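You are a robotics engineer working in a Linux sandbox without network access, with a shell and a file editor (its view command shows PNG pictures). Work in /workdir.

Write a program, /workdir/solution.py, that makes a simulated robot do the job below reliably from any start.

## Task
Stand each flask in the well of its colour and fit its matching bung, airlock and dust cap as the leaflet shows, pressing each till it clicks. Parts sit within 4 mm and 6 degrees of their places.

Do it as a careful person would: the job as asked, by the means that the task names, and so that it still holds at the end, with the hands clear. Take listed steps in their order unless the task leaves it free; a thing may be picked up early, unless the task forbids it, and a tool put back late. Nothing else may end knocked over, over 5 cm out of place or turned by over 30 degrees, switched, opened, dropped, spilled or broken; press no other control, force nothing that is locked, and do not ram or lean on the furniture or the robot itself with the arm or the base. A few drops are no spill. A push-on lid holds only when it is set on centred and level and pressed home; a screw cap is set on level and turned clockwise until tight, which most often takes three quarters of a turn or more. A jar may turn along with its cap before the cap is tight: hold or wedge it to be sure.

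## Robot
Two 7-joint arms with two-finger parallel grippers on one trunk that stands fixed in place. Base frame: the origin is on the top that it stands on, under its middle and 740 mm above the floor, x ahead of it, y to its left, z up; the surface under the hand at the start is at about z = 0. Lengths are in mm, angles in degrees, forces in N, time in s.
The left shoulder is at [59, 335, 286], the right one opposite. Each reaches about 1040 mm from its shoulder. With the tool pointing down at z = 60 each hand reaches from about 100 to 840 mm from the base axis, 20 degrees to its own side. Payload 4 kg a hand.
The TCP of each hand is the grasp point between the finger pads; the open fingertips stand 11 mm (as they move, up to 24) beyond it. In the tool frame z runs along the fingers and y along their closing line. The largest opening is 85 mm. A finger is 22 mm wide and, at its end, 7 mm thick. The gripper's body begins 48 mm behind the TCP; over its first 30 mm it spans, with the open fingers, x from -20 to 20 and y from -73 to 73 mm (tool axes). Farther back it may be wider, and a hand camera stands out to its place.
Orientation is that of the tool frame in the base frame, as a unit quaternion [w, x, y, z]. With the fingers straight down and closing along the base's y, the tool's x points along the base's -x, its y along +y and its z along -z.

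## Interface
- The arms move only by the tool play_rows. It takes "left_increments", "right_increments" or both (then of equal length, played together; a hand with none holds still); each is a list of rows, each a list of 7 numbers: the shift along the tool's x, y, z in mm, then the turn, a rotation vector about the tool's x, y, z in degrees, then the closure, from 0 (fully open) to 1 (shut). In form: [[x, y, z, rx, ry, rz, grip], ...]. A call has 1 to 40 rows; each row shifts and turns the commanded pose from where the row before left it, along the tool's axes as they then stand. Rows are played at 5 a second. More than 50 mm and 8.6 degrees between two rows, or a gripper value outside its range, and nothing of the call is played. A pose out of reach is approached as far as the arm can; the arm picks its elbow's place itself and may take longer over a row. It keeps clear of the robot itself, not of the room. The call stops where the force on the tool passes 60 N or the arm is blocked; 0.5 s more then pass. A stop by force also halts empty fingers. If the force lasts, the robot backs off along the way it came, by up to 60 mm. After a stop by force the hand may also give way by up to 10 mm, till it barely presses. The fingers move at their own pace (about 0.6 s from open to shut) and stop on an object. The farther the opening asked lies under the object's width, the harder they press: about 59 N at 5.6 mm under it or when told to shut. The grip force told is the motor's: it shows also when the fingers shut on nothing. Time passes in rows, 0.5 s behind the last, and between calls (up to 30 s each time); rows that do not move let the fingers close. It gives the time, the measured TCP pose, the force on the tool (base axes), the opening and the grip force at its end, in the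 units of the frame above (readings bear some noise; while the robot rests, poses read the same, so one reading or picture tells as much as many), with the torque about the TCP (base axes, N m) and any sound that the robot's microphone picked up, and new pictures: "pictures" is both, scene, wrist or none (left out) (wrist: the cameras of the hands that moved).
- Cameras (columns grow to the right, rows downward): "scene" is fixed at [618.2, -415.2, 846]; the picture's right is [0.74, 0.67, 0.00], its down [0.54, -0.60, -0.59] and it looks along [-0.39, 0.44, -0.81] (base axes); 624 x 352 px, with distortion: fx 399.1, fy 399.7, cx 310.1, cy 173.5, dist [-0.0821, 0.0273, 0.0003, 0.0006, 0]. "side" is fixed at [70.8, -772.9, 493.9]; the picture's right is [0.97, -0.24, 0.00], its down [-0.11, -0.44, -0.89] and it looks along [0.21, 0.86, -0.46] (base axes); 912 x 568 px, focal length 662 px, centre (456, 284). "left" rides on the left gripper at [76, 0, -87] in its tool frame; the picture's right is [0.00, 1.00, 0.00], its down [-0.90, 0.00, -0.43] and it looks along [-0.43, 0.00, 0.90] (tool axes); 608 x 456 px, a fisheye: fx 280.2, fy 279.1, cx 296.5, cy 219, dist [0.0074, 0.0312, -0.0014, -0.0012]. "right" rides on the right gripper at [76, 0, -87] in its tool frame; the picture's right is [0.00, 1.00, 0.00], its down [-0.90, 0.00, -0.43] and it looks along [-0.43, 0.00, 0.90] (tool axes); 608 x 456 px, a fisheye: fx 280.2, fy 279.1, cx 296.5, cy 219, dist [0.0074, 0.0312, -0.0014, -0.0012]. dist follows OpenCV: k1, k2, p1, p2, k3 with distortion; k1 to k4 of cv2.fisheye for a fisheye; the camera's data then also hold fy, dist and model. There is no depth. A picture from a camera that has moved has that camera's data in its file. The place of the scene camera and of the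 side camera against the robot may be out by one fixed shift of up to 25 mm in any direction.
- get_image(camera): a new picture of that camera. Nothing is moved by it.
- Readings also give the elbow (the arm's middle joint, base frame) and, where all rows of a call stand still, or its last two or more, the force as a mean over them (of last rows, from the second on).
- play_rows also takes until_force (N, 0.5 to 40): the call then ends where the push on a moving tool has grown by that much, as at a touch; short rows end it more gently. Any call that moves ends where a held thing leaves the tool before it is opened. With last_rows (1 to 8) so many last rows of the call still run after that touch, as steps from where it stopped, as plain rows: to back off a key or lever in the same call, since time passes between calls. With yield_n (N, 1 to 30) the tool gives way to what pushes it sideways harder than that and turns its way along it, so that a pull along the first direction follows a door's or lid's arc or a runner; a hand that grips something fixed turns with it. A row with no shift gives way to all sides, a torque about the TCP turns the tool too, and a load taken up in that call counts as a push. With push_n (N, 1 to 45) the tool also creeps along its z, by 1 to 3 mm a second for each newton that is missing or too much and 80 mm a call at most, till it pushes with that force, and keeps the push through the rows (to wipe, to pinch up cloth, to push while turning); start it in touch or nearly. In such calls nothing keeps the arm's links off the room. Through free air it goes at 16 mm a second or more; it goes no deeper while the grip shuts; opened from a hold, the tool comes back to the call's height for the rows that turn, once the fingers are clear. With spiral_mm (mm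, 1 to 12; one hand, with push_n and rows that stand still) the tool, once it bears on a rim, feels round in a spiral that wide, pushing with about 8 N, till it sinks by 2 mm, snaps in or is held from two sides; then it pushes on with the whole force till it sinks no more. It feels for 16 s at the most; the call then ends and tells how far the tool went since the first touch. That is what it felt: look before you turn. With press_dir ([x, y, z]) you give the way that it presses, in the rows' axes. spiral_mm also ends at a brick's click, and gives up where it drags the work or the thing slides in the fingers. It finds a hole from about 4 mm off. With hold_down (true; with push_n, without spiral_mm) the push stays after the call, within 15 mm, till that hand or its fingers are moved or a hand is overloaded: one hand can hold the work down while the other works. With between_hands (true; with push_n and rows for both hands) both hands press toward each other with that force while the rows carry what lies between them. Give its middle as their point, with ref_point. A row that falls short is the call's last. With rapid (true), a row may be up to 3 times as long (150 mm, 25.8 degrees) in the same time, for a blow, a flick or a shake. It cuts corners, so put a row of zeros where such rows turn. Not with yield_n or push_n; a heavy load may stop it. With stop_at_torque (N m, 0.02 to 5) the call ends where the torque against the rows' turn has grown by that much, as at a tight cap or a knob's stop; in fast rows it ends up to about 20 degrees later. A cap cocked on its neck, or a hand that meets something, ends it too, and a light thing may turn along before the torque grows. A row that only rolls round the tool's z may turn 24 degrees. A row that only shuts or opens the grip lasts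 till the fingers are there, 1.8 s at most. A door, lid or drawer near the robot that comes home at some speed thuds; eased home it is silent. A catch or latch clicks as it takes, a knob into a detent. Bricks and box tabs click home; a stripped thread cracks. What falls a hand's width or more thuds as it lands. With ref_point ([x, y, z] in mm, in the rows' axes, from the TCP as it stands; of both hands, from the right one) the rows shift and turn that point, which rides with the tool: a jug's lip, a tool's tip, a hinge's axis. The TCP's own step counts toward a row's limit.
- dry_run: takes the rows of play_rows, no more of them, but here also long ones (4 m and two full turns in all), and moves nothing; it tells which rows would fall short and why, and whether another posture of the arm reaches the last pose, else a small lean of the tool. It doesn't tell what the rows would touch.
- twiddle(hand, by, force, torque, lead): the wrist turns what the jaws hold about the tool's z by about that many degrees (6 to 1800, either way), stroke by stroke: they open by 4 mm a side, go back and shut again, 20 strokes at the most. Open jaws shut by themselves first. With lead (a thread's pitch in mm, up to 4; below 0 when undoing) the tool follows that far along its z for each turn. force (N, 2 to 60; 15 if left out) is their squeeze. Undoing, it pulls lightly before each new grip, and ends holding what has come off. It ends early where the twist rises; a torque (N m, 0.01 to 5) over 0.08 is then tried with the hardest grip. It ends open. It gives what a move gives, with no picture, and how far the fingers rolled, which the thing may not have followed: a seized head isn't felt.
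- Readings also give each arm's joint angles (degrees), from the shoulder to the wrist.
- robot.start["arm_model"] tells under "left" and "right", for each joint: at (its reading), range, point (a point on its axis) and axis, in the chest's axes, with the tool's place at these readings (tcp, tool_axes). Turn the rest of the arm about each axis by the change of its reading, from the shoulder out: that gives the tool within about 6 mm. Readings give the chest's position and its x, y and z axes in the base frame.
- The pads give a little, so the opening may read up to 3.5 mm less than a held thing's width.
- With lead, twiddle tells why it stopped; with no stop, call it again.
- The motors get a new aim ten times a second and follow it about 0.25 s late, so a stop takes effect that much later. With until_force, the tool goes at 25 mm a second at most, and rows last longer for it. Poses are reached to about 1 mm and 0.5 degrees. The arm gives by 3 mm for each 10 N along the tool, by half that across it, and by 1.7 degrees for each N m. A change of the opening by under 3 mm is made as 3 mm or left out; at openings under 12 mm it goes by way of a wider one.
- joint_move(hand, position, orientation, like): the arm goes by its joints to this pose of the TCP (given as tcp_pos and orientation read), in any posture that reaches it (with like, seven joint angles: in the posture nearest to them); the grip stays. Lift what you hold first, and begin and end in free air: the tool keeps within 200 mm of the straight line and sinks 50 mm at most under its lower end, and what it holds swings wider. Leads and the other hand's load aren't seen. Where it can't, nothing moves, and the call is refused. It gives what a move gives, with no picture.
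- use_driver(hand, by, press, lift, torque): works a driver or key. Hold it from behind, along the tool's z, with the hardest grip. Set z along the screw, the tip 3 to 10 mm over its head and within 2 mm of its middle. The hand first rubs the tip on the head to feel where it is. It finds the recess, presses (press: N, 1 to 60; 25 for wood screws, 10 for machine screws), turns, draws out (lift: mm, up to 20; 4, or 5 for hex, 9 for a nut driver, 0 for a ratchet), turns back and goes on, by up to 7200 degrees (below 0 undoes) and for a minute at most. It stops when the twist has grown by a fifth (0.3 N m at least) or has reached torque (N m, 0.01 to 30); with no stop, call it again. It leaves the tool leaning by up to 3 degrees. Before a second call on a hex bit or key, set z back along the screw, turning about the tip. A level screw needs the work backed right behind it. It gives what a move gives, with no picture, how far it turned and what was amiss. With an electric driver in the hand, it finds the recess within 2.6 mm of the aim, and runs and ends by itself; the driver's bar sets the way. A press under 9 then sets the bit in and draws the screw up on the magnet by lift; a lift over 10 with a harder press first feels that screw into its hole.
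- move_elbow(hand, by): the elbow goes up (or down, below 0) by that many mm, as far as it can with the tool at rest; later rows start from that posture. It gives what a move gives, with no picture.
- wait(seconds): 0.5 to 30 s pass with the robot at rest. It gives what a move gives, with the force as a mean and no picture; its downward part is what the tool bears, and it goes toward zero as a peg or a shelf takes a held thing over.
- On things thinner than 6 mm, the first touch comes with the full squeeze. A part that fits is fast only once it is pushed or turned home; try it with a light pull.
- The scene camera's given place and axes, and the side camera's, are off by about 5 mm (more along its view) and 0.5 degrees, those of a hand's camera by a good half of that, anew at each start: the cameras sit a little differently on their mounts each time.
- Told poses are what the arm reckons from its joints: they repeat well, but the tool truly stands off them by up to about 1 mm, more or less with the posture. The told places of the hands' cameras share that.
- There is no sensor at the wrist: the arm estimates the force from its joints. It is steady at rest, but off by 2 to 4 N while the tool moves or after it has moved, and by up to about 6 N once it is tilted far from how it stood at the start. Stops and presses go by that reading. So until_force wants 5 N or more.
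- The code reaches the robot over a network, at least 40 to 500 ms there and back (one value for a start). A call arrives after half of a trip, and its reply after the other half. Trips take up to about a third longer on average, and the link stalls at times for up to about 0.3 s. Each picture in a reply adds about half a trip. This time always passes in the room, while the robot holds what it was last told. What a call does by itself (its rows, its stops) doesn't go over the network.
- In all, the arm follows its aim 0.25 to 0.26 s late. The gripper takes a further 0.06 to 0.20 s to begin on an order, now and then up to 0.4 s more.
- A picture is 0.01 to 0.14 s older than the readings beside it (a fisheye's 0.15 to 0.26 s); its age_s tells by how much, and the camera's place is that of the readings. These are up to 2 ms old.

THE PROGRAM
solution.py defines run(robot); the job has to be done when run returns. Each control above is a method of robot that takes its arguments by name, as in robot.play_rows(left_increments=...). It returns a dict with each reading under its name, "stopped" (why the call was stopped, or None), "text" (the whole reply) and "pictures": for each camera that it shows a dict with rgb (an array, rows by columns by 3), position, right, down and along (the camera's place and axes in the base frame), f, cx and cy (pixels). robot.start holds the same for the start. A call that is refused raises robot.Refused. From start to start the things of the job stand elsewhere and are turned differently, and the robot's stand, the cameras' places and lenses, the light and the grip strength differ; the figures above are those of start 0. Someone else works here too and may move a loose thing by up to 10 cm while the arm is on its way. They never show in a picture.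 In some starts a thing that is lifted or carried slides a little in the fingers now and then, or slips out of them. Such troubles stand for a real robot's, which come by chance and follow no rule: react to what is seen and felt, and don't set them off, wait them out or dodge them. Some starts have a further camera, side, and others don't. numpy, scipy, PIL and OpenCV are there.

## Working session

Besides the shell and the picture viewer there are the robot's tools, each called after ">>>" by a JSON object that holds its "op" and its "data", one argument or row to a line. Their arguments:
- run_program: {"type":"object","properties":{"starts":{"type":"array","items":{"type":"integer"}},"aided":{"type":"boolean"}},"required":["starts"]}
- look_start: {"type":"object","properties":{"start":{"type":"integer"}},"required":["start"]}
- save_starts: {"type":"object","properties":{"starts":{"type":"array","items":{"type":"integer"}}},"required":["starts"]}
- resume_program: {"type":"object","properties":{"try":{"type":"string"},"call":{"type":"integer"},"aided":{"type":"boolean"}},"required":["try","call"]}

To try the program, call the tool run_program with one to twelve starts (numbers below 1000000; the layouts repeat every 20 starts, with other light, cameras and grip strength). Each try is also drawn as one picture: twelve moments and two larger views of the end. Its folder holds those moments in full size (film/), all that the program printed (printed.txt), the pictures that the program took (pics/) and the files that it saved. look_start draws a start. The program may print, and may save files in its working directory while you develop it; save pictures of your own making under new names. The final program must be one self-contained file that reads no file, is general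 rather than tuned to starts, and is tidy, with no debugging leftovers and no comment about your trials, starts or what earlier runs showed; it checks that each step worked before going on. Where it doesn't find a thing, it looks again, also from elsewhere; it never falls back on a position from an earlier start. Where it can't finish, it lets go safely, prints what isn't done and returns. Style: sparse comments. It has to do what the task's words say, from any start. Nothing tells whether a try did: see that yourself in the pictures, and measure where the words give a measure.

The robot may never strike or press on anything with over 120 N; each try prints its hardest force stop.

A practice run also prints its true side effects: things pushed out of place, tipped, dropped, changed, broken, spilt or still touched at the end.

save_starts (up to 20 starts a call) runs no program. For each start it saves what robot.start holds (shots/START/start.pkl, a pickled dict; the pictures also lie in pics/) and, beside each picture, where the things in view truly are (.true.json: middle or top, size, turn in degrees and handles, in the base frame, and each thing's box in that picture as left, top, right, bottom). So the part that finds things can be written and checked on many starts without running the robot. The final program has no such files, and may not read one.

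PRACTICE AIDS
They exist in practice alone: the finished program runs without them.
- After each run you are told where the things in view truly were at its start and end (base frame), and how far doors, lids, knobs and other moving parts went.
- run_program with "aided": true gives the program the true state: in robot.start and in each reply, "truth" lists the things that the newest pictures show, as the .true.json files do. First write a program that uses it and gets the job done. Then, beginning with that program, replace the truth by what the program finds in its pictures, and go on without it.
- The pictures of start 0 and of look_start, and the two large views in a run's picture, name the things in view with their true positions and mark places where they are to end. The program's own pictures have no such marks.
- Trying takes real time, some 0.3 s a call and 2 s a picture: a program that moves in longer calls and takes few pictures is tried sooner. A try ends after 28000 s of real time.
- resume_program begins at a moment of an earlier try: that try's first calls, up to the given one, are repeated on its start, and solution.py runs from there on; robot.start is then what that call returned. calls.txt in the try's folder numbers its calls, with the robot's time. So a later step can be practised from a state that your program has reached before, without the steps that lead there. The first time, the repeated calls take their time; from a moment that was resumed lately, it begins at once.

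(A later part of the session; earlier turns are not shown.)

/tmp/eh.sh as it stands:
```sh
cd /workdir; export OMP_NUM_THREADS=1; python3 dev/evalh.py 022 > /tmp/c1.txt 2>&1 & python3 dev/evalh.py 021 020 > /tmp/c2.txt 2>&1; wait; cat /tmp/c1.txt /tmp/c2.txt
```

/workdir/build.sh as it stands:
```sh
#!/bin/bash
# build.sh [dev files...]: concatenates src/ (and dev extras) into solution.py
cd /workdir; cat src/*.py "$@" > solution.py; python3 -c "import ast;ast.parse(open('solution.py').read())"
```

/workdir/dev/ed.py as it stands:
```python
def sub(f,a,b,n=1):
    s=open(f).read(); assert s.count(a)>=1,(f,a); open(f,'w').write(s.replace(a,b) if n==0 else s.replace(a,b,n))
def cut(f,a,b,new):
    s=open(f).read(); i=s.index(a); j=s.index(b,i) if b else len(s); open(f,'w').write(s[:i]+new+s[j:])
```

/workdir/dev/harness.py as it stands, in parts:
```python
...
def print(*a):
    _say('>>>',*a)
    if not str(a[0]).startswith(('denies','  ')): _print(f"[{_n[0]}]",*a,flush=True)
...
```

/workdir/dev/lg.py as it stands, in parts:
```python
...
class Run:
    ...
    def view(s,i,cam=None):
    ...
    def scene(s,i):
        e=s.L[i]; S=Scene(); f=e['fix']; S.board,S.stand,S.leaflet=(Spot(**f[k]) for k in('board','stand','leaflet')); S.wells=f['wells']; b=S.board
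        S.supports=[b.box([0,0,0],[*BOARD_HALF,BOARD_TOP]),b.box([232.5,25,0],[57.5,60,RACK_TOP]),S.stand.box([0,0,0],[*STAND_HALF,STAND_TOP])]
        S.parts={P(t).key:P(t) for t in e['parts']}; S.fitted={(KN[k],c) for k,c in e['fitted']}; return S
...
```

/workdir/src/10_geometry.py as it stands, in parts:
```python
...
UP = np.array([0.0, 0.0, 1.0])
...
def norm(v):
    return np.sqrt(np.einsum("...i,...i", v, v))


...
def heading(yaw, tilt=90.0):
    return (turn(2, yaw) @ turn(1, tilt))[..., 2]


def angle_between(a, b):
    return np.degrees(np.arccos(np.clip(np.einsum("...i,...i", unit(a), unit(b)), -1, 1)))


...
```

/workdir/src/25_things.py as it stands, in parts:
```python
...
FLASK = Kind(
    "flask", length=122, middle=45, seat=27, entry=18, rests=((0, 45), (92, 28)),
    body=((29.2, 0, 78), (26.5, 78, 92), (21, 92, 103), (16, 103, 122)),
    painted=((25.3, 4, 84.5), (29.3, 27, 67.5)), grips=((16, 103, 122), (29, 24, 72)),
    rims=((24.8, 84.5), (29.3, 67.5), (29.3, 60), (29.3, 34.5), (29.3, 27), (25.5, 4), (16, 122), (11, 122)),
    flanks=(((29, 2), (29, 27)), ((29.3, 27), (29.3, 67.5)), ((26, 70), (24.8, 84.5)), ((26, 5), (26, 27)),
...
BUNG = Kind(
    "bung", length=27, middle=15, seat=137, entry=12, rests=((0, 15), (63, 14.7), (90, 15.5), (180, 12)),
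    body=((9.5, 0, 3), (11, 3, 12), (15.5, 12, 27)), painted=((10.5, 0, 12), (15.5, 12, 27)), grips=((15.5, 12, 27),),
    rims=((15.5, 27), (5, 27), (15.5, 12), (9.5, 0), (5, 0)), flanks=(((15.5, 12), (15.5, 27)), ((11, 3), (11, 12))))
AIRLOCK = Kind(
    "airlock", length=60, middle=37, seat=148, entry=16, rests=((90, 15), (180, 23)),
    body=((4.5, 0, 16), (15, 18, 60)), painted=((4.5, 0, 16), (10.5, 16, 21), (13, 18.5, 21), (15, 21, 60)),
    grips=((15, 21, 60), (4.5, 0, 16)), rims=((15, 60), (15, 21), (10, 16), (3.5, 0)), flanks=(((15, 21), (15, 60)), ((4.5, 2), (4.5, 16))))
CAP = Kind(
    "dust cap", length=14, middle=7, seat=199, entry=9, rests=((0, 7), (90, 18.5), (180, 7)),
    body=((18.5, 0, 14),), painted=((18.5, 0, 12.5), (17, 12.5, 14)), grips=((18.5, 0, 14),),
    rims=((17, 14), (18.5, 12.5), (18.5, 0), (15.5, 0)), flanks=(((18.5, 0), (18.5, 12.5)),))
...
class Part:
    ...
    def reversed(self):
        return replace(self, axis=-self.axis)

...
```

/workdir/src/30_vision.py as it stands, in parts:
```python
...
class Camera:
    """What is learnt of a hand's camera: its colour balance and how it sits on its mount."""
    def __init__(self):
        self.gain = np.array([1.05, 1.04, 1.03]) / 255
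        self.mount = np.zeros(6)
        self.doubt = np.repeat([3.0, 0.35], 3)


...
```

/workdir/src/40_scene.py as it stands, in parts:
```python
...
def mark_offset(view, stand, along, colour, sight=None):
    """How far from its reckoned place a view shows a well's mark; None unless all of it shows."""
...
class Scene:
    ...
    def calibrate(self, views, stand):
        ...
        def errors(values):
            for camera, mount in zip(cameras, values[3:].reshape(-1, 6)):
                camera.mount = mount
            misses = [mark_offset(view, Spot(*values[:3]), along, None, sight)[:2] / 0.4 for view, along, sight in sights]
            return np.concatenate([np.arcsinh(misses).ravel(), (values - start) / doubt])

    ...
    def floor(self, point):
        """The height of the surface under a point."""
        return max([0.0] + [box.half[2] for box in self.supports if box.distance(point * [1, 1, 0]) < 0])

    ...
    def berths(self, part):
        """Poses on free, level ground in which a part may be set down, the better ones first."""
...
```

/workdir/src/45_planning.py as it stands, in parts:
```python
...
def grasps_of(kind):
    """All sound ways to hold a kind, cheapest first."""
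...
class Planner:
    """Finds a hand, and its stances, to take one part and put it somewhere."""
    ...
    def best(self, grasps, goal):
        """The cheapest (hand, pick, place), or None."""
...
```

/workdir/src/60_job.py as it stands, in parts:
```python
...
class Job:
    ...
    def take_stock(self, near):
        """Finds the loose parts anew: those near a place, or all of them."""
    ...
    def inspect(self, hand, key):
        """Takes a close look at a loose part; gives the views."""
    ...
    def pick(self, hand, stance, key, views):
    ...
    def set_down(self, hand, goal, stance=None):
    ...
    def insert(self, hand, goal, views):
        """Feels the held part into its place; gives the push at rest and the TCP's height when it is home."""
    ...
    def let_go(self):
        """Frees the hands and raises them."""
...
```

View /workdir/a.png

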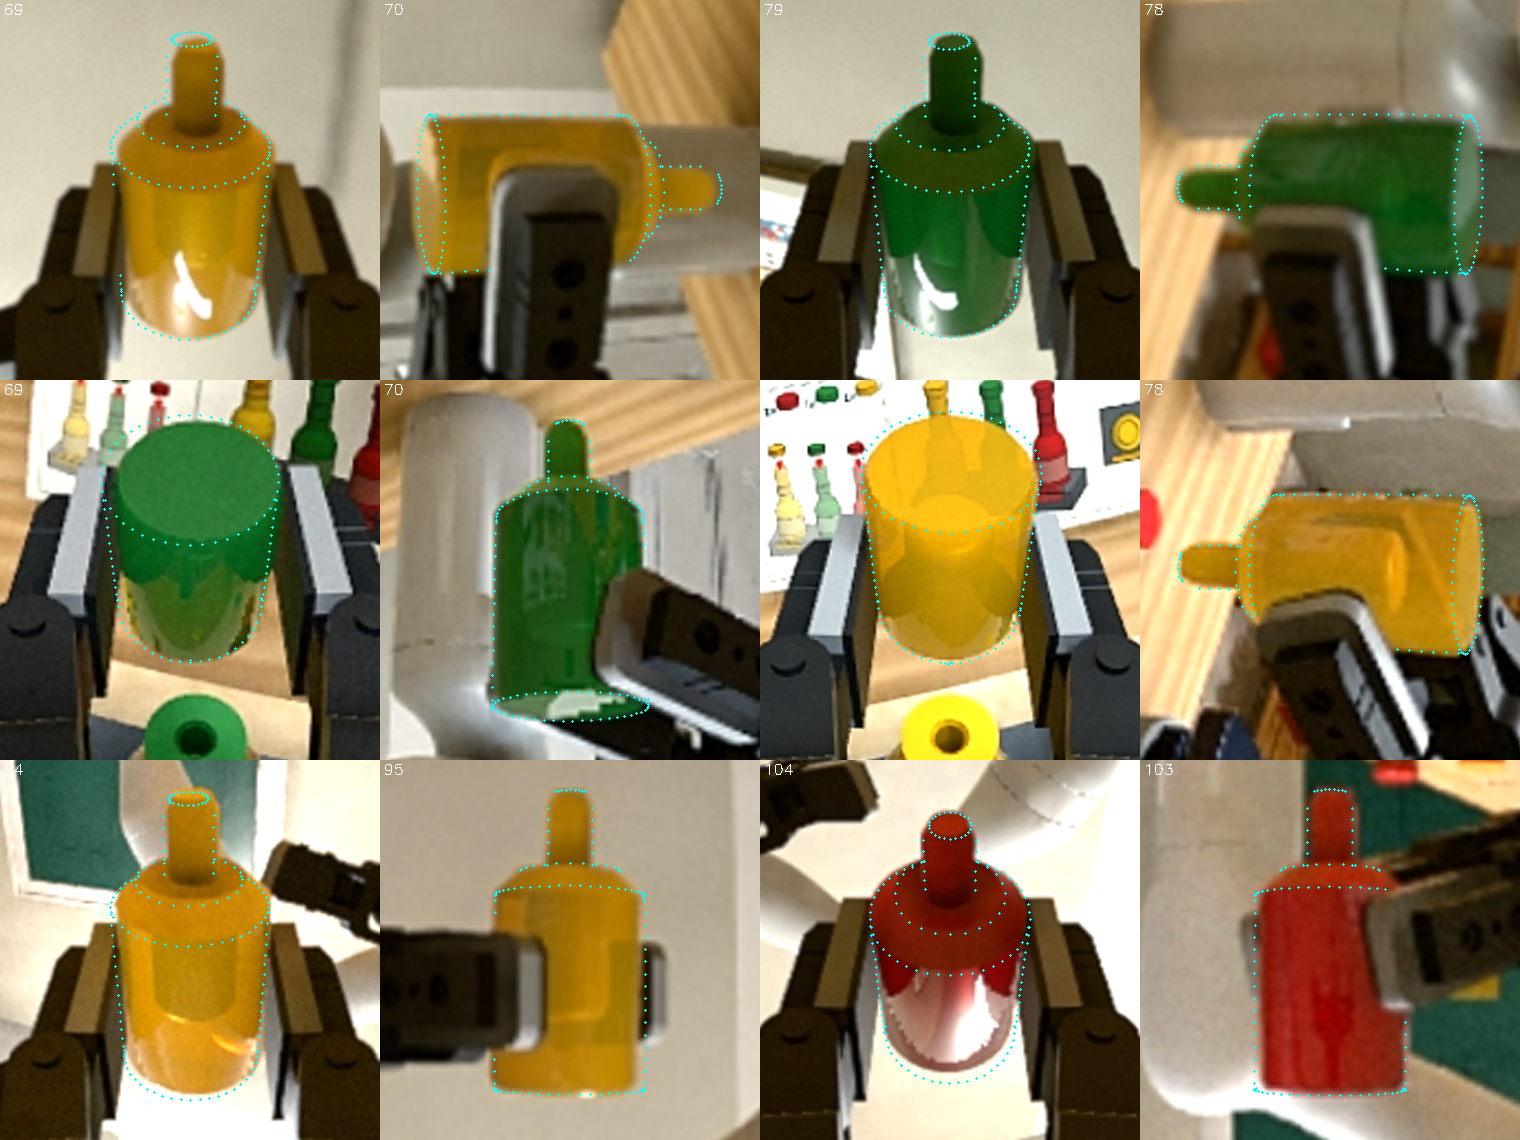

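```bash
cd /workdir && python3 - <<'E'
import sys; sys.path.insert(0,'/workdir/dev')
from ed import *
sub('/workdir/src/25_things.py','(13, 18.5, 21), (15, 21, 60)),','(12.5, 18.5, 21), (14.6, 21, 60)),')
sub('/workdir/src/25_things.py','rims=((15, 60), (15, 21), (10, 16), (3.5, 0)), flanks=(((15, 21), (15, 60)),','rims=((14.6, 60), (14.6, 21), (10, 16), (3.5, 0)), flanks=(((14.6, 21), (14.6, 60)),')
E
bash /tmp/eh.sh | grep airlock; cat > dev/t.py <<'E'
from lg import *
np.set_printoptions(precision=1,suppress=True,linewidth=170)
for name in ('022_start53','022_start50','022_start55'):
  R=Run(name); S=R.scene(13); print(name,S.stand)
  for i in range(12):
    v=R.view(i); print(i,R.L[i]['cam'],v.origin,[ (lambda o: None if o is None else o[:2])(mark_offset(v,S.stand,a,c)) for c,a in S.wells.items()])
  print({R.L[i]['cam']:np.round(R.L[i]['mount'],2).tolist() for i in range(12,30)})
E
OMP_NUM_THREADS=1 python3 dev/t.py
```

```text
('airlock', 'both')          27 rms [1.1  1.07 1.01 0.65 0.9 ] max [2.   2.24 2.13 1.56 2.46] bias [ 0.03  0.38 -0.16  0.1   0.25 -0.5 ] >2mm 0.04
('airlock', 'own')           27 rms [2.05 1.81 2.26 1.42 3.06] max [ 5.06  5.    7.9   4.3  13.04] bias [0.03 0.47 0.99 0.18 0.29 0.51] >2mm 0.22
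('airlock', 'both')          38 rms [1.13 0.84 1.11 0.89 1.07] max [2.68 1.69 2.78 3.   2.82] bias [-0.08  0.39 -0.29  0.18  0.26 -0.67] >2mm 0.03
('airlock', 'own')           38 rms [1.32 1.54 2.02 1.5  1.97] max [2.49 4.73 6.74 4.27 9.65] bias [-0.25  0.5   0.61  0.13  0.21  0.51] >2mm 0.24
022_start53 Spot(x=np.float64(339.95599357437), y=np.float64(8.888679440281885), yaw=np.float64(269.84486528792985))
0 right [ 323.1 -250.2  347.5] [None, array([-0. ,  2.2]), array([0.3, 2.4])]
1 right [ 299.7 -223.4  337.5] [None, None, None]
2 right [ 276.3 -220.2  337.3] [None, array([-0.8, -2.6]), array([-0.5, -2.5])]
3 right [330.4 -86.5 316.9] [array([-2.5,  0.3]), array([-2.4,  0.4]), array([-2.1,  0.3])]
4 right [396.2  28.7 316.9] [array([ 0.9, -1.5]), array([ 1. , -1.6]), array([ 1.4, -1.6])]
5 right [264.   28.5 316.9] [None, None, None]
6 left [323.  311.5 345.9] [array([-2.6, -3.9]), array([-2.4, -5.7]), None]
7 left [298.  283.2 336.2] [None, None, None]
8 left [277.2 278.4 336.5] [array([3.5, 0.1]), array([3. , 0.9]), None]
9 left [332.2 147.2 316.1] [array([-1.9,  2.5]), array([-2. ,  3.1]), array([-1.8,  3.3])]
10 left [395.8  30.  315.8] [array([ 3.7, -1. ]), array([ 3.9, -0.9]), array([ 4.2, -0.7])]
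11 left [261.8  32.6 316. ] [None, None, array([-2.1, -4.3])]
{'right': [-1.62, 0.11, -0.37, 0.06, -0.11, -0.01], 'left': [0.18, 1.09, 2.61, -0.33, 0.27, 0.13]}
022_start50 Spot(x=np.float64(339.88739701976345), y=np.float64(10.31443691758376), yaw=np.float64(269.9621975380497))
0 right [ 323.6 -249.4  346.8] [None, None, array([-4.3,  4.7])]
1 right [ 299.3 -223.4  337.3] [None, None, None]
2 right [ 276.1 -219.4  337.9] [None, None, array([5.4, 6. ])]
3 right [330.2 -86.8 316.9] [None, None, array([-0.4, -4. ])]
4 right [396.3  28.3 316.7] [array([-1.1,  6. ]), array([-1.4,  2. ]), array([-1.3, -2.1])]
5 right [263.2  27.9 317.5] [array([-2.1,  3.8]), None, array([-3.1, -4.6])]
6 left [323.1 311.5 346. ] [array([2.3, 4.8]), array([2.2, 4.5]), None]
7 left [299.2 283.6 336.4] [None, None, None]
8 left [276.9 278.5 336.8] [array([-2.4, -6.5]), array([-2.5, -7.5]), None]
9 left [332.1 147.1 316.3] [array([ 5.4, -2.1]), array([ 5.4, -3.7]), array([ 5.2, -4. ])]
10 left [396.2  29.8 316.2] [array([-5.2, -2.3]), array([-5.2, -3.3]), array([-5. , -4.2])]
11 left [262.3  33.  316. ] [array([-0.8,  6.8]), None, array([-1.2,  5.6])]
{'left': [-4.96, -1.6, 0.78, 0.23, -0.09, -0.05], 'right': [0.42, -0.98, 10.81, 0.02, 0.14, -0.07]}
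022_start55 Spot(x=np.float64(340.523082649996), y=np.float64(10.844652964197662), yaw=np.float64(270.068552393886))
0 right [ 323.6 -250.2  347.5] [None, array([-3.7,  6.2]), array([-4. ,  3.9])]
1 right [ 299.2 -223.6  337.1] [None, None, None]
2 right [ 276.5 -219.   336.6] [None, None, array([5.6, 3.3])]
3 right [330.  -86.4 317.1] [array([-0.4,  2.2]), array([-0.9, -0.8]), array([-1.1, -3.1])]
4 right [395.8  28.9 316.9] [array([0.9, 4.4]), array([0.6, 1.4]), array([ 0.5, -1.3])]
5 right [262.8  28.2 316.6] [array([-1.3,  4.3]), None, array([-2.1, -1.2])]
6 left [322.6 312.2 346.6] [array([-1.2,  1. ]), array([-1. ,  0.8]), None]
7 left [297.9 282.5 335.8] [None, None, None]
8 left [277.3 277.7 336.5] [array([ 0.2, -1. ]), array([ 0.1, -0.3]), None]
9 left [332.2 147.7 316.2] [array([1.2, 0.8]), array([1.3, 1.3]), array([1. , 1.7])]
10 left [396.5  30.5 316.5] [array([ 0.3, -1.6]), array([ 0.5, -1.5]), array([ 0.3, -1.3])]
11 left [262.1  33.1 316.6] [array([-1.8,  0.5]), None, array([-1.8,  0.6])]
{'left': [-2.01, 0.23, -0.3, -0.16, 0.16, -0.0], 'right': [-1.18, 0.6, 8.58, 0.12, 0.24, -0.09]}
```

```bash
cd /workdir && cat > dev/t.py <<'E'
from lg import *
np.set_printoptions(precision=1,suppress=True,linewidth=170)
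M=[]
for d in sorted(glob.glob('runs/02[012]*')):
  name=d[5:]
  R=Run(name); n=sum(e['tag']=='survey' for e in R.L[:14]); S=R.scene(n+1); C={}
  for e in R.L[n:n+40]:
      if e['cam'] not in C: c=C[e['cam']]=Camera(); c.mount=e['mount']; c.gain=e['gain']
  if len(C)<2: continue
  res={'left':[],'right':[]}
  for i in range(n):
    v=R.view(i,C[R.L[i]['cam']]); o=[mark_offset(v,S.stand,a,c) for c,a in S.wells.items()]; res[R.L[i]['cam']]+=[x[:2] for x in o if x is not None]
    if name=='022_start53': print('   ',i,R.L[i]['cam'],v.origin,[None if x is None else x[:2].round(1).tolist() for x in o])
  print(name,{h:(len(r),np.round(np.sqrt(np.mean(np.square(r))),2).item(),np.round(C[h].mount,1).tolist()) for h,r in res.items()}); M+=[c.mount for c in C.values()]
print(np.round(np.mean(M,0),2).tolist(),np.round(np.std(M,0),2).tolist())
E
OMP_NUM_THREADS=1 python3 dev/t.py
```

```text
020_start21 {'left': (7, 0.4, [-1.6, 3.7, -1.7, -0.1, -0.1, 0.1]), 'right': (5, 0.12, [4.8, 1.4, -0.3, -0.1, 0.2, 0.2])}
020_start23 {'left': (8, 0.18, [-1.3, -0.2, 0.2, 0.1, 0.2, 0.2]), 'right': (11, 0.3, [1.6, -0.6, -4.7, -0.1, -0.1, 0.2])}
020_start25 {'left': (11, 0.28, [-0.5, 1.9, 4.0, 0.5, 0.2, -0.1]), 'right': (11, 0.41, [2.0, -1.6, 1.3, -0.2, -0.2, -0.0])}
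020_start26 {'left': (11, 0.39, [-1.3, -1.6, -1.9, 0.0, 0.4, 0.1]), 'right': (11, 0.17, [-0.7, -1.6, 3.6, -0.1, 0.2, 0.2])}
020_start28 {'left': (10, 0.37, [-0.9, -0.1, 3.4, 0.1, -0.1, 0.1]), 'right': (11, 0.15, [1.9, -1.2, -2.3, -0.3, -0.1, 0.0])}
020_start39 {'left': (12, 0.28, [-2.4, 1.0, -1.0, 0.0, -0.1, 0.2]), 'right': (10, 0.18, [-1.2, -3.1, 5.7, -0.2, 0.1, 0.1])}
021_start23 {'left': (8, 0.36, [-2.0, -0.1, 0.2, 0.0, 0.3, 0.2]), 'right': (11, 0.2, [1.7, -0.1, -4.5, -0.1, -0.1, 0.2])}
021_start40 {'left': (11, 0.24, [1.1, -0.7, 3.0, -0.2, -0.2, 0.1]), 'right': (10, 0.34, [1.1, 3.5, -1.8, -0.2, -0.1, -0.0])}
021_start44 {'left': (12, 0.17, [0.1, 1.7, 0.9, 0.0, 0.4, -0.1]), 'right': (12, 0.4, [0.6, 1.0, -5.1, -0.1, -0.0, 0.0])}
021_start49 {'left': (10, 0.31, [-0.1, 2.8, 0.9, 0.2, 0.1, -0.2]), 'right': (10, 0.31, [-0.0, -2.3, -2.2, -0.1, -0.1, -0.1])}
021_start52 {'left': (10, 0.35, [-2.7, 3.5, -6.9, -0.0, 0.0, -0.1]), 'right': (13, 0.37, [0.2, 1.3, 7.2, -0.1, -0.4, 0.2])}
021_start54 {'left': (9, 0.22, [-2.5, 1.0, 2.8, 0.2, -0.0, 0.1]), 'right': (14, 0.18, [1.3, 4.3, 3.0, -0.1, -0.3, -0.0])}
021_start57 {'left': (8, 0.21, [-1.4, 2.3, 5.5, -0.0, 0.1, 0.1]), 'right': (9, 0.11, [0.7, 0.9, 4.1, -0.2, 0.1, -0.0])}
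021_start58 {'left': (12, 0.59, [-0.7, 0.9, 5.7, 0.0, 0.2, -0.4]), 'right': (13, 0.39, [3.1, 2.0, 0.2, -0.3, 0.2, -0.0])}
022_start42 {'left': (9, 0.24, [1.5, 4.5, -2.3, -0.0, 0.2, -0.4]), 'right': (7, 0.15, [-4.0, 1.0, -4.1, 0.2, -0.5, -0.2])}
022_start47 {'left': (11, 0.16, [-0.2, 1.3, -0.4, -0.4, -0.0, -0.2]), 'right': (10, 0.2, [0.9, 3.8, 2.1, -0.1, 0.2, 0.2])}
022_start50 {'left': (12, 0.35, [-5.0, -1.6, 0.8, 0.2, -0.1, -0.0]), 'right': (12, 0.45, [0.4, -1.0, 10.8, 0.0, 0.1, -0.1])}
022_start51 {'left': (16, 0.36, [0.0, -0.3, 0.7, -0.0, -0.4, 0.0]), 'right': (9, 0.9, [0.4, 1.9, -2.4, 0.2, 0.0, -0.2])}
    0 right [ 323.  -251.8  347.9] [None, [0.0, -0.2], [-0.0, 0.2]]
    1 right [ 298.1 -223.3  337.9] [None, None, None]
    2 right [ 276.4 -218.6  337.7] [None, [-0.1, -0.0], [-0.1, -0.1]]
    3 right [332.  -86.6 317.3] [[-0.3, 0.2], [-0.1, 0.3], [-0.1, 0.3]]
    4 right [395.4  30.1 317.3] [[-0.0, 0.8], [0.3, 0.5], [0.2, 0.4]]
    5 right [263.1  27.1 317.3] [None, None, None]
    6 left [325.1 311.7 344. ] [[1.5, -0.1], [1.8, -0.2], None]
    7 left [297.8 285.3 334.3] [None, None, None]
    8 left [275.1 278.2 334.6] [[-0.2, -0.8], [-0.5, -0.3], None]
    9 left [332.4 145.1 314.2] [[-0.1, -0.7], [0.0, 0.0], [-0.2, 0.0]]
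    10 left [393.9  30.9 313.9] [[0.3, -0.9], [0.6, -0.3], [0.6, 0.1]]
    11 left [263.5  33.8 314.1] [[-0.1, -0.8], None, [-0.3, 0.4]]
022_start53 {'left': (12, 0.64, [0.2, 1.1, 2.6, -0.3, 0.3, 0.1]), 'right': (10, 0.27, [-1.6, 0.1, -0.4, 0.1, -0.1, -0.0])}
022_start55 {'left': (11, 0.19, [-2.0, 0.2, -0.3, -0.2, 0.2, -0.0]), 'right': (10, 0.28, [-1.2, 0.6, 8.6, 0.1, 0.2, -0.1])}
022_start56 {'left': (10, 0.5, [-1.8, 2.3, -0.3, 0.0, -0.0, -0.2]), 'right': (9, 0.22, [-1.8, 2.5, 0.2, 0.1, 0.0, 0.1])}
022_start64 {'left': (10, 0.21, [-0.0, 1.6, 0.0, 0.3, -0.1, -0.1]), 'right': (11, 0.11, [3.6, 2.3, 0.0, -0.2, 0.1, 0.1])}
022_start77 {'left': (10, 0.24, [-0.9, 0.6, -7.6, 0.1, 0.2, 0.1]), 'right': (10, 0.09, [0.3, 0.9, -1.5, 0.1, -0.3, -0.1])}
[-0.22, 0.91, 0.56, -0.03, 0.02, 0.01] [1.84, 1.76, 3.75, 0.17, 0.2, 0.14]
```

```bash
cd /workdir && python3 - <<'E'
import sys; sys.path.insert(0,'/workdir/dev')
from ed import *
sub('src/30_vision.py','self.doubt = np.repeat([3.0, 0.35], 3)','self.doubt = np.array([1.8, 1.8, 4.0, 0.22, 0.22, 0.22])')
sub('src/40_scene.py','sight)[:2] / 0.4 for','sight)[:2] / 0.55 for')
E
cat > dev/flip.py <<'E'

def _turn_to(job,key,tilt,last=None):
    S=job.scene; hand=job.hands[int(S.parts[key].centre[1]<0)]
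    before=S.parts[key]; views=job.inspect(hand,key); part=S.parts[key]
    if part.kind is CAP and part.axis@before.axis<0: part=S.parts[key]=part.reversed()
    P=Planner(S,part,job.hands); h=dict(part.kind.rests)[tilt]
    spots=[]
    for b in S.berths(part):
        if not any(norm(b.centre[:2]-s)<1 for s in spots): spots.append(b.centre[:2])
    for s in spots:
        for yaw in ((0,180,90,270,45,135,225,315) if tilt%180 else (0,)):
            berth=replace(part,centre=np.array([*s,S.floor(np.array([*s,0]))+h]),axis=heading(yaw,tilt))
            plan=P.best(grasps_of(part.kind),berth)
            if plan:
                hand,take,place=plan; job.pick(hand,take,key,views); job.set_down(hand,berth,place); return
    print('no plan',part,tilt)
def _work(job):
    job.take_stock(None)
    for key,tilts in (((CAP,'red'),(90,180)),((CAP,'green'),(90,180)),((CAP,'yellow'),(90,180)),((BUNG,'red'),(90,180)),((AIRLOCK,'green'),(180,))):
        try:
            for t in tilts: _turn_to(job,key,t)
            job.inspect(job.hands[0],key); job.inspect(job.hands[1],key)
        except Setback as e:
            print('setback',e); job.let_go(); job.take_stock(job.scene.parts[key].centre if key in job.scene.parts else None)
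    job.take_stock(None); print([(str(p),p.centre.round().tolist(),round(angle_between(p.axis,UP))) for p in job.scene.parts.values() if p.kind is not FLASK])
Job.work=_work
E
./build.sh dev/harness.py dev/flip.py
```

```text
(no output)
```

>>> {"op": "run_program", "data": {
  "starts": [60,61,66,73],
  "aided": true
}}

```text
start 60: the program ran to its end; ended at 781 s after 290 calls; force stops 0; side effects: none; picture: runs/023_start60/film.png
truly, at the start (base frame, mm): slate flask stand middle [367.0, 50.0, 27.0], turned 88.0 degrees; ginger flask middle [424.0, 335.0, 70.0], turned 53.0 degrees; nettle flask middle [260.0, 230.0, 70.0], turned 38.0 degrees; bramble flask middle [408.0, 249.0, 70.0], turned 92.0 degrees; rubber bung middle [158.0, -13.0, 14.0], turned 66.0 degrees; airlock middle [428.0, -125.0, 24.0], turned -29.0 degrees; dust cap middle [257.0, 39.0, 16.0], turned -126.0 degrees; rubber bung middle [210.0, 306.0, 23.0], turned 120.0 degrees; airlock middle [296.0, -354.0, 15.0], turned -90.0 degrees; dust cap middle [245.0, -206.0, 16.0], turned -176.0 degrees; rubber bung middle [190.0, -188.0, 23.0], turned 119.0 degrees; airlock middle [363.0, -269.0, 15.0], turned 172.0 degrees; dust cap middle [81.0, -33.0, 7.0], turned 98.0 degrees; airlock leaflet middle [617.0, 62.0, 133.0], turned -85.0 degrees; airlock parts board middle [305.0, 60.0, 13.0], turned -90.0 degrees; teal t-shirt middle [309.0, -489.0, 35.0], its own corners (two of the hem, then the upper outer ends) [[333.0, -549.0, 1.0], [286.0, -498.0, 1.0], [320.0, -383.0, 1.0], [348.0, -464.0, 1.0]], the middle of its top edge [330.0, -473.0, 77.0], 17% lying open
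truly, at the end (base frame, mm): slate flask stand middle [367.0, 50.0, 27.0], turned 88.0 degrees; ginger flask middle [424.0, 335.0, 70.0], turned 53.0 degrees; nettle flask middle [260.0, 230.0, 70.0], turned 38.0 degrees; bramble flask middle [408.0, 249.0, 70.0], turned 92.0 degrees; rubber bung middle [158.0, -13.0, 14.0], turned 66.0 degrees; airlock middle [428.0, -125.0, 24.0], turned -29.0 degrees; dust cap middle [245.0, 102.0, 28.0], turned -89.0 degrees; rubber bung middle [210.0, 306.0, 23.0], turned 120.0 degrees; airlock middle [738.0, 327.0, 15.0], turned 120.0 degrees; dust cap middle [145.0, 99.0, 19.0], turned -91.0 degrees; rubber bung middle [190.0, -188.0, 23.0], turned 119.0 degrees; airlock middle [363.0, -269.0, 15.0], turned 172.0 degrees; dust cap middle [199.0, -418.0, 7.0], turned -149.0 degrees
[51] setback the red dust cap left the fingers
[113] no plan green dust cap 180
[170] no plan yellow dust cap 180
[185] no plan red bung 90
[189] no plan red bung 180
[222] setback the green airlock left the fingers
[284] [('yellow bung', [158.0, -13.0, 15.0], 63), ('yellow airlock', [426.0, -130.0, 24.0], 90), ('yellow dust cap', [245.0, 102.0, 28.0], 90), ('green dust cap', [144.0, 98.0, 19.0], 90), ('green bung', [210.0, 305.0, 24.0], 0), ('green airlock', [729.0, 322.0, 15.0], 90), ('red bung', [191.0, -188.0, 24.0], 0), ('red airlock', [363.0, -274.0, 15.0], 90), ('red dust cap', [201.0, -418.0, 7.0], 170)]
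[287] Not done: yellow flask, green flask, red flask, yellow bung, green bung, red bung, yellow airlock, green airlock, red airlock, yellow dust cap, green dust cap, red dust cap
[287] end real 869 cpu 165

start 61: the program ran to its end; ended at 828 s after 285 calls; force stops 0; side effects: none; picture: runs/023_start61/film.png
truly, at the start (base frame, mm): slate flask stand middle [389.0, 9.0, 27.0], turned -73.0 degrees; ginger flask middle [319.0, 275.0, 70.0], turned 85.0 degrees; nettle flask middle [212.0, 191.0, 70.0], turned -70.0 degrees; bramble flask middle [498.0, 212.0, 58.0], turned 80.0 degrees; rubber bung middle [121.0, -182.0, 14.0], turned -55.0 degrees; airlock middle [437.0, -188.0, 24.0], turned -61.0 degrees; dust cap middle [193.0, -97.0, 16.0], turned 77.0 degrees; rubber bung middle [246.0, 34.0, 23.0], turned -9.0 degrees; airlock middle [330.0, -255.0, 40.0], turned -90.0 degrees; dust cap middle [180.0, -266.0, 16.0], turned 31.0 degrees; rubber bung middle [211.0, 284.0, 23.0], turned 55.0 degrees; airlock middle [308.0, -383.0, 15.0], turned 86.0 degrees; dust cap middle [119.0, -31.0, 7.0], turned -132.0 degrees; airlock leaflet middle [622.0, 72.0, 133.0], turned -83.0 degrees; airlock parts board middle [305.0, 10.0, 13.0], turned -90.0 degrees; teal t-shirt middle [309.0, -539.0, 35.0], its own corners (two of the hem, then the upper outer ends) [[333.0, -599.0, 1.0], [286.0, -548.0, 1.0], [320.0, -433.0, 1.0], [348.0, -514.0, 1.0]], the middle of its top edge [330.0, -523.0, 77.0], 17% lying open
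truly, at the end (base frame, mm): slate flask stand middle [389.0, 9.0, 27.0], turned -73.0 degrees; ginger flask middle [319.0, 275.0, 70.0], turned 85.0 degrees; nettle flask middle [212.0, 191.0, 70.0], turned -70.0 degrees; bramble flask middle [498.0, 212.0, 58.0], turned 80.0 degrees; rubber bung middle [121.0, -182.0, 14.0], turned -55.0 degrees; airlock middle [437.0, -188.0, 24.0], turned -61.0 degrees; dust cap middle [203.0, -86.0, 16.0], turned 83.0 degrees; rubber bung middle [246.0, 34.0, 23.0], turned -9.0 degrees; airlock middle [330.0, -255.0, 40.0], turned -90.0 degrees; dust cap middle [142.0, -285.0, 18.0], turned 90.0 degrees; rubber bung middle [139.0, 295.0, 16.0], turned 135.0 degrees; airlock middle [308.0, -383.0, 15.0], turned 86.0 degrees; dust cap middle [144.0, 22.0, 19.0], turned -90.0 degrees
[71] no plan red dust cap 180
[121] no plan green dust cap 180
[151] setback the left arm was held up
[213] no plan red bung 180
[230] no plan green airlock 180
[278] [('yellow airlock', [432.0, -190.0, 24.0], 90), ('yellow bung', [122.0, -181.0, 15.0], 0), ('yellow dust cap', [204.0, -85.0, 16.0], 0), ('green bung', [247.0, 34.0, 24.0], 0), ('green dust cap', [142.0, -285.0, 18.0], 90), ('green airlock', [331.0, -255.0, 47.0], 0), ('red dust cap', [144.0, 22.0, 19.0], 90), ('red bung', [140.0, 296.0, 15.0], 90), ('red airlock', [302.0, -383.0, 15.0], 90)]
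[280] Not done: yellow flask, green flask, red flask, yellow bung, green bung, red bung, yellow airlock, green airlock, red airlock, yellow dust cap, green dust cap, red dust cap
[280] end real 859 cpu 97

start 66: the program ran to its end; ended at 755 s after 311 calls; force stops 0; side effects: none; picture: runs/023_start66/film.png
truly, at the start (base frame, mm): slate flask stand middle [340.0, 10.0, 27.0], turned -90.0 degrees; ginger flask middle [231.0, 314.0, 70.0], turned 56.0 degrees; nettle flask middle [390.0, 306.0, 70.0], turned -54.0 degrees; bramble flask middle [337.0, 208.0, 70.0], turned 170.0 degrees; rubber bung middle [73.0, -210.0, 14.0], turned -156.0 degrees; airlock middle [484.0, -18.0, 15.0], turned -27.0 degrees; dust cap middle [127.0, -83.0, 7.0], turned 18.0 degrees; rubber bung middle [240.0, 185.0, 23.0], turned -54.0 degrees; airlock middle [418.0, -295.0, 24.0], turned 95.0 degrees; dust cap middle [240.0, -270.0, 16.0], turned -123.0 degrees; rubber bung middle [158.0, 59.0, 14.0], turned 31.0 degrees; airlock middle [330.0, -317.0, 15.0], turned 158.0 degrees; dust cap middle [258.0, -69.0, 16.0], turned 178.0 degrees; airlock leaflet middle [615.0, 46.0, 133.0], turned -94.0 degrees; airlock parts board middle [305.0, 10.0, 13.0], turned -90.0 degrees; teal t-shirt middle [308.0, -539.0, 35.0], its own corners (two of the hem, then the upper outer ends) [[333.0, -599.0, 1.0], [286.0, -548.0, 1.0], [319.0, -433.0, 1.0], [348.0, -515.0, 1.0]], the middle of its top edge [330.0, -523.0, 77.0], 17% lying open
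truly, at the end (base frame, mm): slate flask stand middle [340.0, 10.0, 27.0], turned -90.0 degrees; ginger flask middle [231.0, 314.0, 70.0], turned 56.0 degrees; nettle flask middle [390.0, 306.0, 70.0], turned -54.0 degrees; bramble flask middle [337.0, 208.0, 70.0], turned 170.0 degrees; rubber bung middle [73.0, -210.0, 14.0], turned -156.0 degrees; airlock middle [484.0, -18.0, 15.0], turned -27.0 degrees; dust cap middle [205.0, -44.0, 28.0], turned 90.0 degrees; rubber bung middle [240.0, 185.0, 23.0], turned -54.0 degrees; airlock middle [465.0, -353.0, 30.0], turned 101.0 degrees; dust cap middle [145.0, -294.0, 19.0], turned -90.0 degrees; rubber bung middle [202.0, 68.0, 24.0], turned -90.0 degrees; airlock middle [330.0, -317.0, 15.0], turned 158.0 degrees; dust cap middle [146.0, 228.0, 19.0], turned -90.0 degrees
[68] no plan red dust cap 180
[119] no plan green dust cap 180
[176] no plan yellow dust cap 180
[228] no plan red bung 180
[306] [('yellow dust cap', [206.0, -44.0, 27.0], 90), ('yellow airlock', [481.0, -23.0, 15.0], 90), ('yellow bung', [75.0, -209.0, 15.0], 0), ('green bung', [241.0, 185.0, 24.0], 0), ('green dust cap', [144.0, -293.0, 19.0], 90), ('green airlock', [472.0, -358.0, 19.0], 26), ('red bung', [205.0, 68.0, 24.0], 90), ('red airlock', [328.0, -323.0, 15.0], 90), ('red dust cap', [147.0, 228.0, 18.0], 90)]
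[308] Not done: yellow flask, green flask, red flask, yellow bung, green bung, red bung, yellow airlock, green airlock, red airlock, yellow dust cap, green dust cap, red dust cap
[308] end real 780 cpu 72

start 73: the program ran to its end; ended at 689 s after 266 calls; force stops 0; side effects: none; picture: runs/023_start73/film.png
truly, at the start (base frame, mm): slate flask stand middle [340.0, 10.0, 27.0], turned -90.0 degrees; ginger flask middle [287.0, 312.0, 70.0], turned 45.0 degrees; nettle flask middle [93.0, 144.0, 27.0], turned -94.0 degrees; bramble flask middle [392.0, 226.0, 70.0], turned 119.0 degrees; rubber bung middle [114.0, -106.0, 14.0], turned -130.0 degrees; airlock middle [430.0, -77.0, 24.0], turned 117.0 degrees; dust cap middle [169.0, -172.0, 14.0], turned 19.0 degrees; rubber bung middle [412.0, 300.0, 23.0], turned 177.0 degrees; airlock middle [247.0, -368.0, 15.0], turned 70.0 degrees; dust cap middle [217.0, -240.0, 16.0], turned -90.0 degrees; rubber bung middle [208.0, 39.0, 23.0], turned 12.0 degrees; airlock middle [423.0, -282.0, 24.0], turned -110.0 degrees; dust cap middle [235.0, -34.0, 16.0], turned 50.0 degrees; airlock leaflet middle [623.0, 82.0, 133.0], turned -90.0 degrees; airlock parts board middle [305.0, 10.0, 13.0], turned -90.0 degrees; teal t-shirt middle [308.0, -539.0, 35.0], its own corners (two of the hem, then the upper outer ends) [[333.0, -599.0, 1.0], [286.0, -548.0, 1.0], [319.0, -433.0, 1.0], [348.0, -515.0, 1.0]], the middle of its top edge [330.0, -523.0, 77.0], 17% lying open
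truly, at the end (base frame, mm): 
[62] no plan red dust cap 180
[109] no plan green dust cap 180
[156] no plan yellow dust cap 180
[180] no plan red bung 90
[184] no plan red bung 180
[263] [('yellow airlock', [425.0, -80.0, 24.0], 90), ('yellow bung', [114.0, -107.0, 15.0], 0), ('yellow dust cap', [145.0, 257.0, 18.0], 90), ('green dust cap', [143.0, -290.0, 19.0], 90), ('green bung', [412.0, 299.0, 24.0], 0), ('green airlock', [166.0, 369.0, 23.0], 180), ('red bung', [208.0, 39.0, 24.0], 0), ('red dust cap', [204.0, -73.0, 28.0], 90), ('red airlock', [429.0, -285.0, 24.0], 90)]
[265] Not done: yellow flask, green flask, red flask, yellow bung, green bung, red bung, yellow airlock, green airlock, red airlock, yellow dust cap, green dust cap, red dust cap
[265] end real 816 cpu 175
```

```bash
cd /workdir && f() { grep -v "^\[[0-9]* [0-9]*s\] >>>    \|denies" runs/023_start$1/dbg.txt | sed -n "$2" | cut -c1-190; }; echo 60; f 60 '1,14p'; f 60 '/green airlock/,$p' | head -24; echo 61;  f 61 '/yellow dust cap/,/stock/p'; echo 66; f 66 '/green airlock/,$p' | head -24; echo 73; f 73 '/green airlock/,$p' | head -24
```

```text
60
[27 78s] >>>   fixtures [0.24 0.93 0.76]
[27 78s] stock 12 cpu 9
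[36 105s] inspect red dust cap #13 [ 81.3 -31.8   7.1] t0 err [0.3 1.2 0.1] t0
[36 105s]   pick left w37 slant 150 tilt 30 open 53 cost 13.2
[44 127s]   refined [ 82.1 -32.8   6.8] t180 err [ 1.1  0.2 -0.2] t0 [ 0.8 -1.  -0.3]
[50 138s]   set down red dust cap [144. 101.  18.] [1. 0. 0.]
[50 138s]    route 4 0.7s [ 74.  42.  -2.  94. -12.  71. -20.] [ 143.   49.   15.  134. -137.  -51.    9.]
[51 141s]    ! joint_move thud stopped (left hand): the held thing left the tool; the commanded pose is now the measured one
[51 141s] >>> setback the red dust cap left the fingers
[78 223s] >>>   fixtures [0.31 1.   0.9 ]
[78 223s] stock 12 cpu 21
[82 238s] inspect green dust cap #28 [ 245.2 -206.    16.3] t0 err [0.2 0.  0.3] t0
[82 238s]   pick right w37 slant -30 tilt 30 open 53 cost 12.4
[85 242s]   refined [ 245.4 -205.9   16.6] t0 err [0.4 0.1 0.6] t0 [0.2 0.1 0.2]
[207 536s] inspect green airlock #58 [ 296.8 -354.5   15.2] t90 err [ 0.8 -0.5  0.2] t90
[207 536s]   pick left w9 slant -105 tilt 33 open 15 cost 24.2
[214 553s]   refined [ 296.  -354.8   15. ] t90 err [ 0.  -0.8  0. ] t90 [-0.7 -0.4 -0.2]
[219 562s]   set down green airlock [305. 419.  23.] [ 0.  0. -1.]
[219 562s]    route 4 0.1s [ 59.  51. -30.  84.  67.  30.  50.] [  -1.   65.   15.   79.    4.  111. -164.]
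[222 573s]    ! joint_move thud stopped (left hand): the held thing left the tool; the commanded pose is now the measured one
[222 573s] >>> setback the green airlock left the fingers
[254 664s] >>>   fixtures [0.32 1.   0.95]
[254 664s] stock 12 cpu 157
[284 766s] >>>   fixtures [0.32 1.   0.89]
[284 766s] stock 12 cpu 165
[284 766s] >>> [('yellow bung', [158.0, -13.0, 15.0], 63), ('yellow airlock', [426.0, -130.0, 24.0], 90), ('yellow dust cap', [245.0, 102.0, 28.0], 90), ('green dust cap', [144.0, 98.0, 19.0
[287 781s] >>> Not done: yellow flask, green flask, red flask, yellow bung, green bung, red bung, yellow airlock, green airlock, red airlock, yellow dust cap, green dust cap, red dust cap
[287 781s] >>> end real 869 cpu 165
61
[140 385s] inspect yellow dust cap #35 [193.2 -96.2  15.7] t0 err [ 0.2  0.8 -0.3] t0
[140 385s]   pick right w37 slant -30 tilt 30 open 53 cost 13.6
[143 391s]   refined [193.1 -96.2  15.6] t0 err [ 0.1  0.8 -0.4] t0 [-0.1 -0.  -0.1]
[146 400s]   set down yellow dust cap [202. -86.  28.] [1. 0. 0.]
[147 409s]    route 6 1.0s [-20. -25.   0.  70.  -0. 100. -61.] [138.  85.  60.  70.  -1.  90. -31.]
[148 414s]    refused joint_move was refused: it found no way there; nothing moved [ 99. -22. -21.  76.  35.  49. -30.] [-70. -28. 832.]
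[149 416s]    refused joint_move was refused: it found no way there; nothing moved [ 99. -22. -21.  76.  35.  49. -30.] [-70. -28. 832.]
[150 419s]    refused joint_move was refused: it found no way there; nothing moved [ 99. -22. -21.  76.  35.  49. -30.] [-70. -28. 832.]
[150 419s]    refused joint_move was refused: it found no way there; nothing moved [ 91. -23. -20.  75.  32.  52. -32.] [ -7. -40. 818.]
[151 421s] >>> setback the left arm was held up
[152 423s]   set down yellow dust cap [202. -86.  16.] [0. 0. 1.]
[159 446s] >>>   grasp scores [0.66, 0.6]
[159 446s]   held #37 w36.8 f35.2 [202.8 -86.9  90.1] t0 err [-0.2  0.1 -0.9] t0 change [-0.7  0.1  1. ] 0.2 deg flask at [134.3 118.9]
[163 457s]     lower True to [ 0.5  0.9 -0.7] F [ 1.7 -0.1  2.3]
[176 487s] stock 12 cpu 37
[278 813s] >>> [('yellow airlock', [432.0, -190.0, 24.0], 90), ('yellow bung', [122.0, -181.0, 15.0], 0), ('yellow dust cap', [204.0, -85.0, 16.0], 0), ('green bung', [247.0, 34.0, 24.0], 0)
[280 828s] >>> Not done: yellow flask, green flask, red flask, yellow bung, green bung, red bung, yellow airlock, green airlock, red airlock, yellow dust cap, green dust cap, red dust cap
[280 828s] >>> end real 859 cpu 97
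66
[244 578s] inspect green airlock #57 [ 418.1 -295.5   24. ] t90 err [ 0.1 -0.5  0. ] t91
[244 578s]   pick left w30 slant -120 tilt 33 open 46 cost 10.3
[249 592s]   refined [ 418.2 -294.8   24.3] t90 err [0.2 0.2 0.3] t91 [0.1 0.6 0.2]
[256 603s]   set down green airlock [ 465. -352.   23.] [ 0.  0. -1.]
[256 603s]    refused joint_move was refused: it found no way there; nothing moved [ 51.  55.   0.  91.  44. -31. -27.] [ 460. -334.  113.]
[261 614s] >>>   grasp scores [0.57, 0.53]
[261 614s]   held #59 w30.1 f28.6 [ 464.6 -351.7  107.1] t180 err [-0.4  0.3  1.1] t180 change [ 1.2  0.6 -0.9] 0.5 deg flask at [ -3.6 198. ]
[264 622s]     lower True to [-0.1 -1.1  1.3] F [-1.4 -0.4  2.8]
[272 636s] inspect green airlock #62 [ 465.5 -352.5   30.2] t180 err [0.5 0.5 0.2] t180
[280 657s] inspect green airlock #64 [ 465.9 -353.    30.1] t180 err [0.9 0.  0.1] t180
[306 740s] >>>   fixtures [0.36 1.03 0.87]
[306 740s] stock 12 cpu 72
[306 740s] >>> [('yellow dust cap', [206.0, -44.0, 27.0], 90), ('yellow airlock', [481.0, -23.0, 15.0], 90), ('yellow bung', [75.0, -209.0, 15.0], 0), ('green bung', [241.0, 185.0, 24.0], 0)
[308 755s] >>> Not done: yellow flask, green flask, red flask, yellow bung, green bung, red bung, yellow airlock, green airlock, red airlock, yellow dust cap, green dust cap, red dust cap
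[308 755s] >>> end real 780 cpu 72
73
[199 514s] inspect green airlock #55 [ 247.5 -367.9   15. ] t90 err [0.5 0.1 0. ] t90
[199 514s]   pick right w9 slant -105 tilt 33 open 15 cost 23.4
[202 520s]   refined [ 247.4 -367.7   15.1] t90 err [0.4 0.3 0.1] t90 [-0.1  0.2  0.1]
[205 527s]   set down green airlock [164. 370.  23.] [ 0.  0. -1.]
[205 527s]    route 4 0.1s [ 12.  31.   1. 123.  18.  57. -51.] [ 64.  56.   0. 108.  45. -63. -11.]
[214 545s] >>>   grasp scores [0.5, 0.46]
[214 545s]   held #57 w9.2 f40.2 [164.4 370.  104.9] t179 err [-0.6 -0.  -0.1] t180 change [-1.  -0.5  0.4] 0.9 deg flask at [ 52.  216.5]
[218 553s]     lower True to [ 0.7 -0.4 -0.5] F [-3.2 -0.8  0.3]
[227 575s] inspect green airlock #60 [166.1 369.5  29.8] t180
[235 591s] inspect green airlock #62 [165.9 370.   30.2] t180
[240 610s]     posture off [  2.  -1.   0. 119.   2.  63.  58.] [ 29.  -2.  27. 120.   3.  63.  57.]
[263 673s] >>>   fixtures [0.32 1.03 0.89]
[263 673s] stock 12 cpu 175
[263 673s] >>> [('yellow airlock', [425.0, -80.0, 24.0], 90), ('yellow bung', [114.0, -107.0, 15.0], 0), ('yellow dust cap', [145.0, 257.0, 18.0], 90), ('green dust cap', [143.0, -290.0, 19.
[265 689s] >>> Not done: yellow flask, green flask, red flask, yellow bung, green bung, red bung, yellow airlock, green airlock, red airlock, yellow dust cap, green dust cap, red dust cap
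[265 689s] >>> end real 816 cpu 175
```

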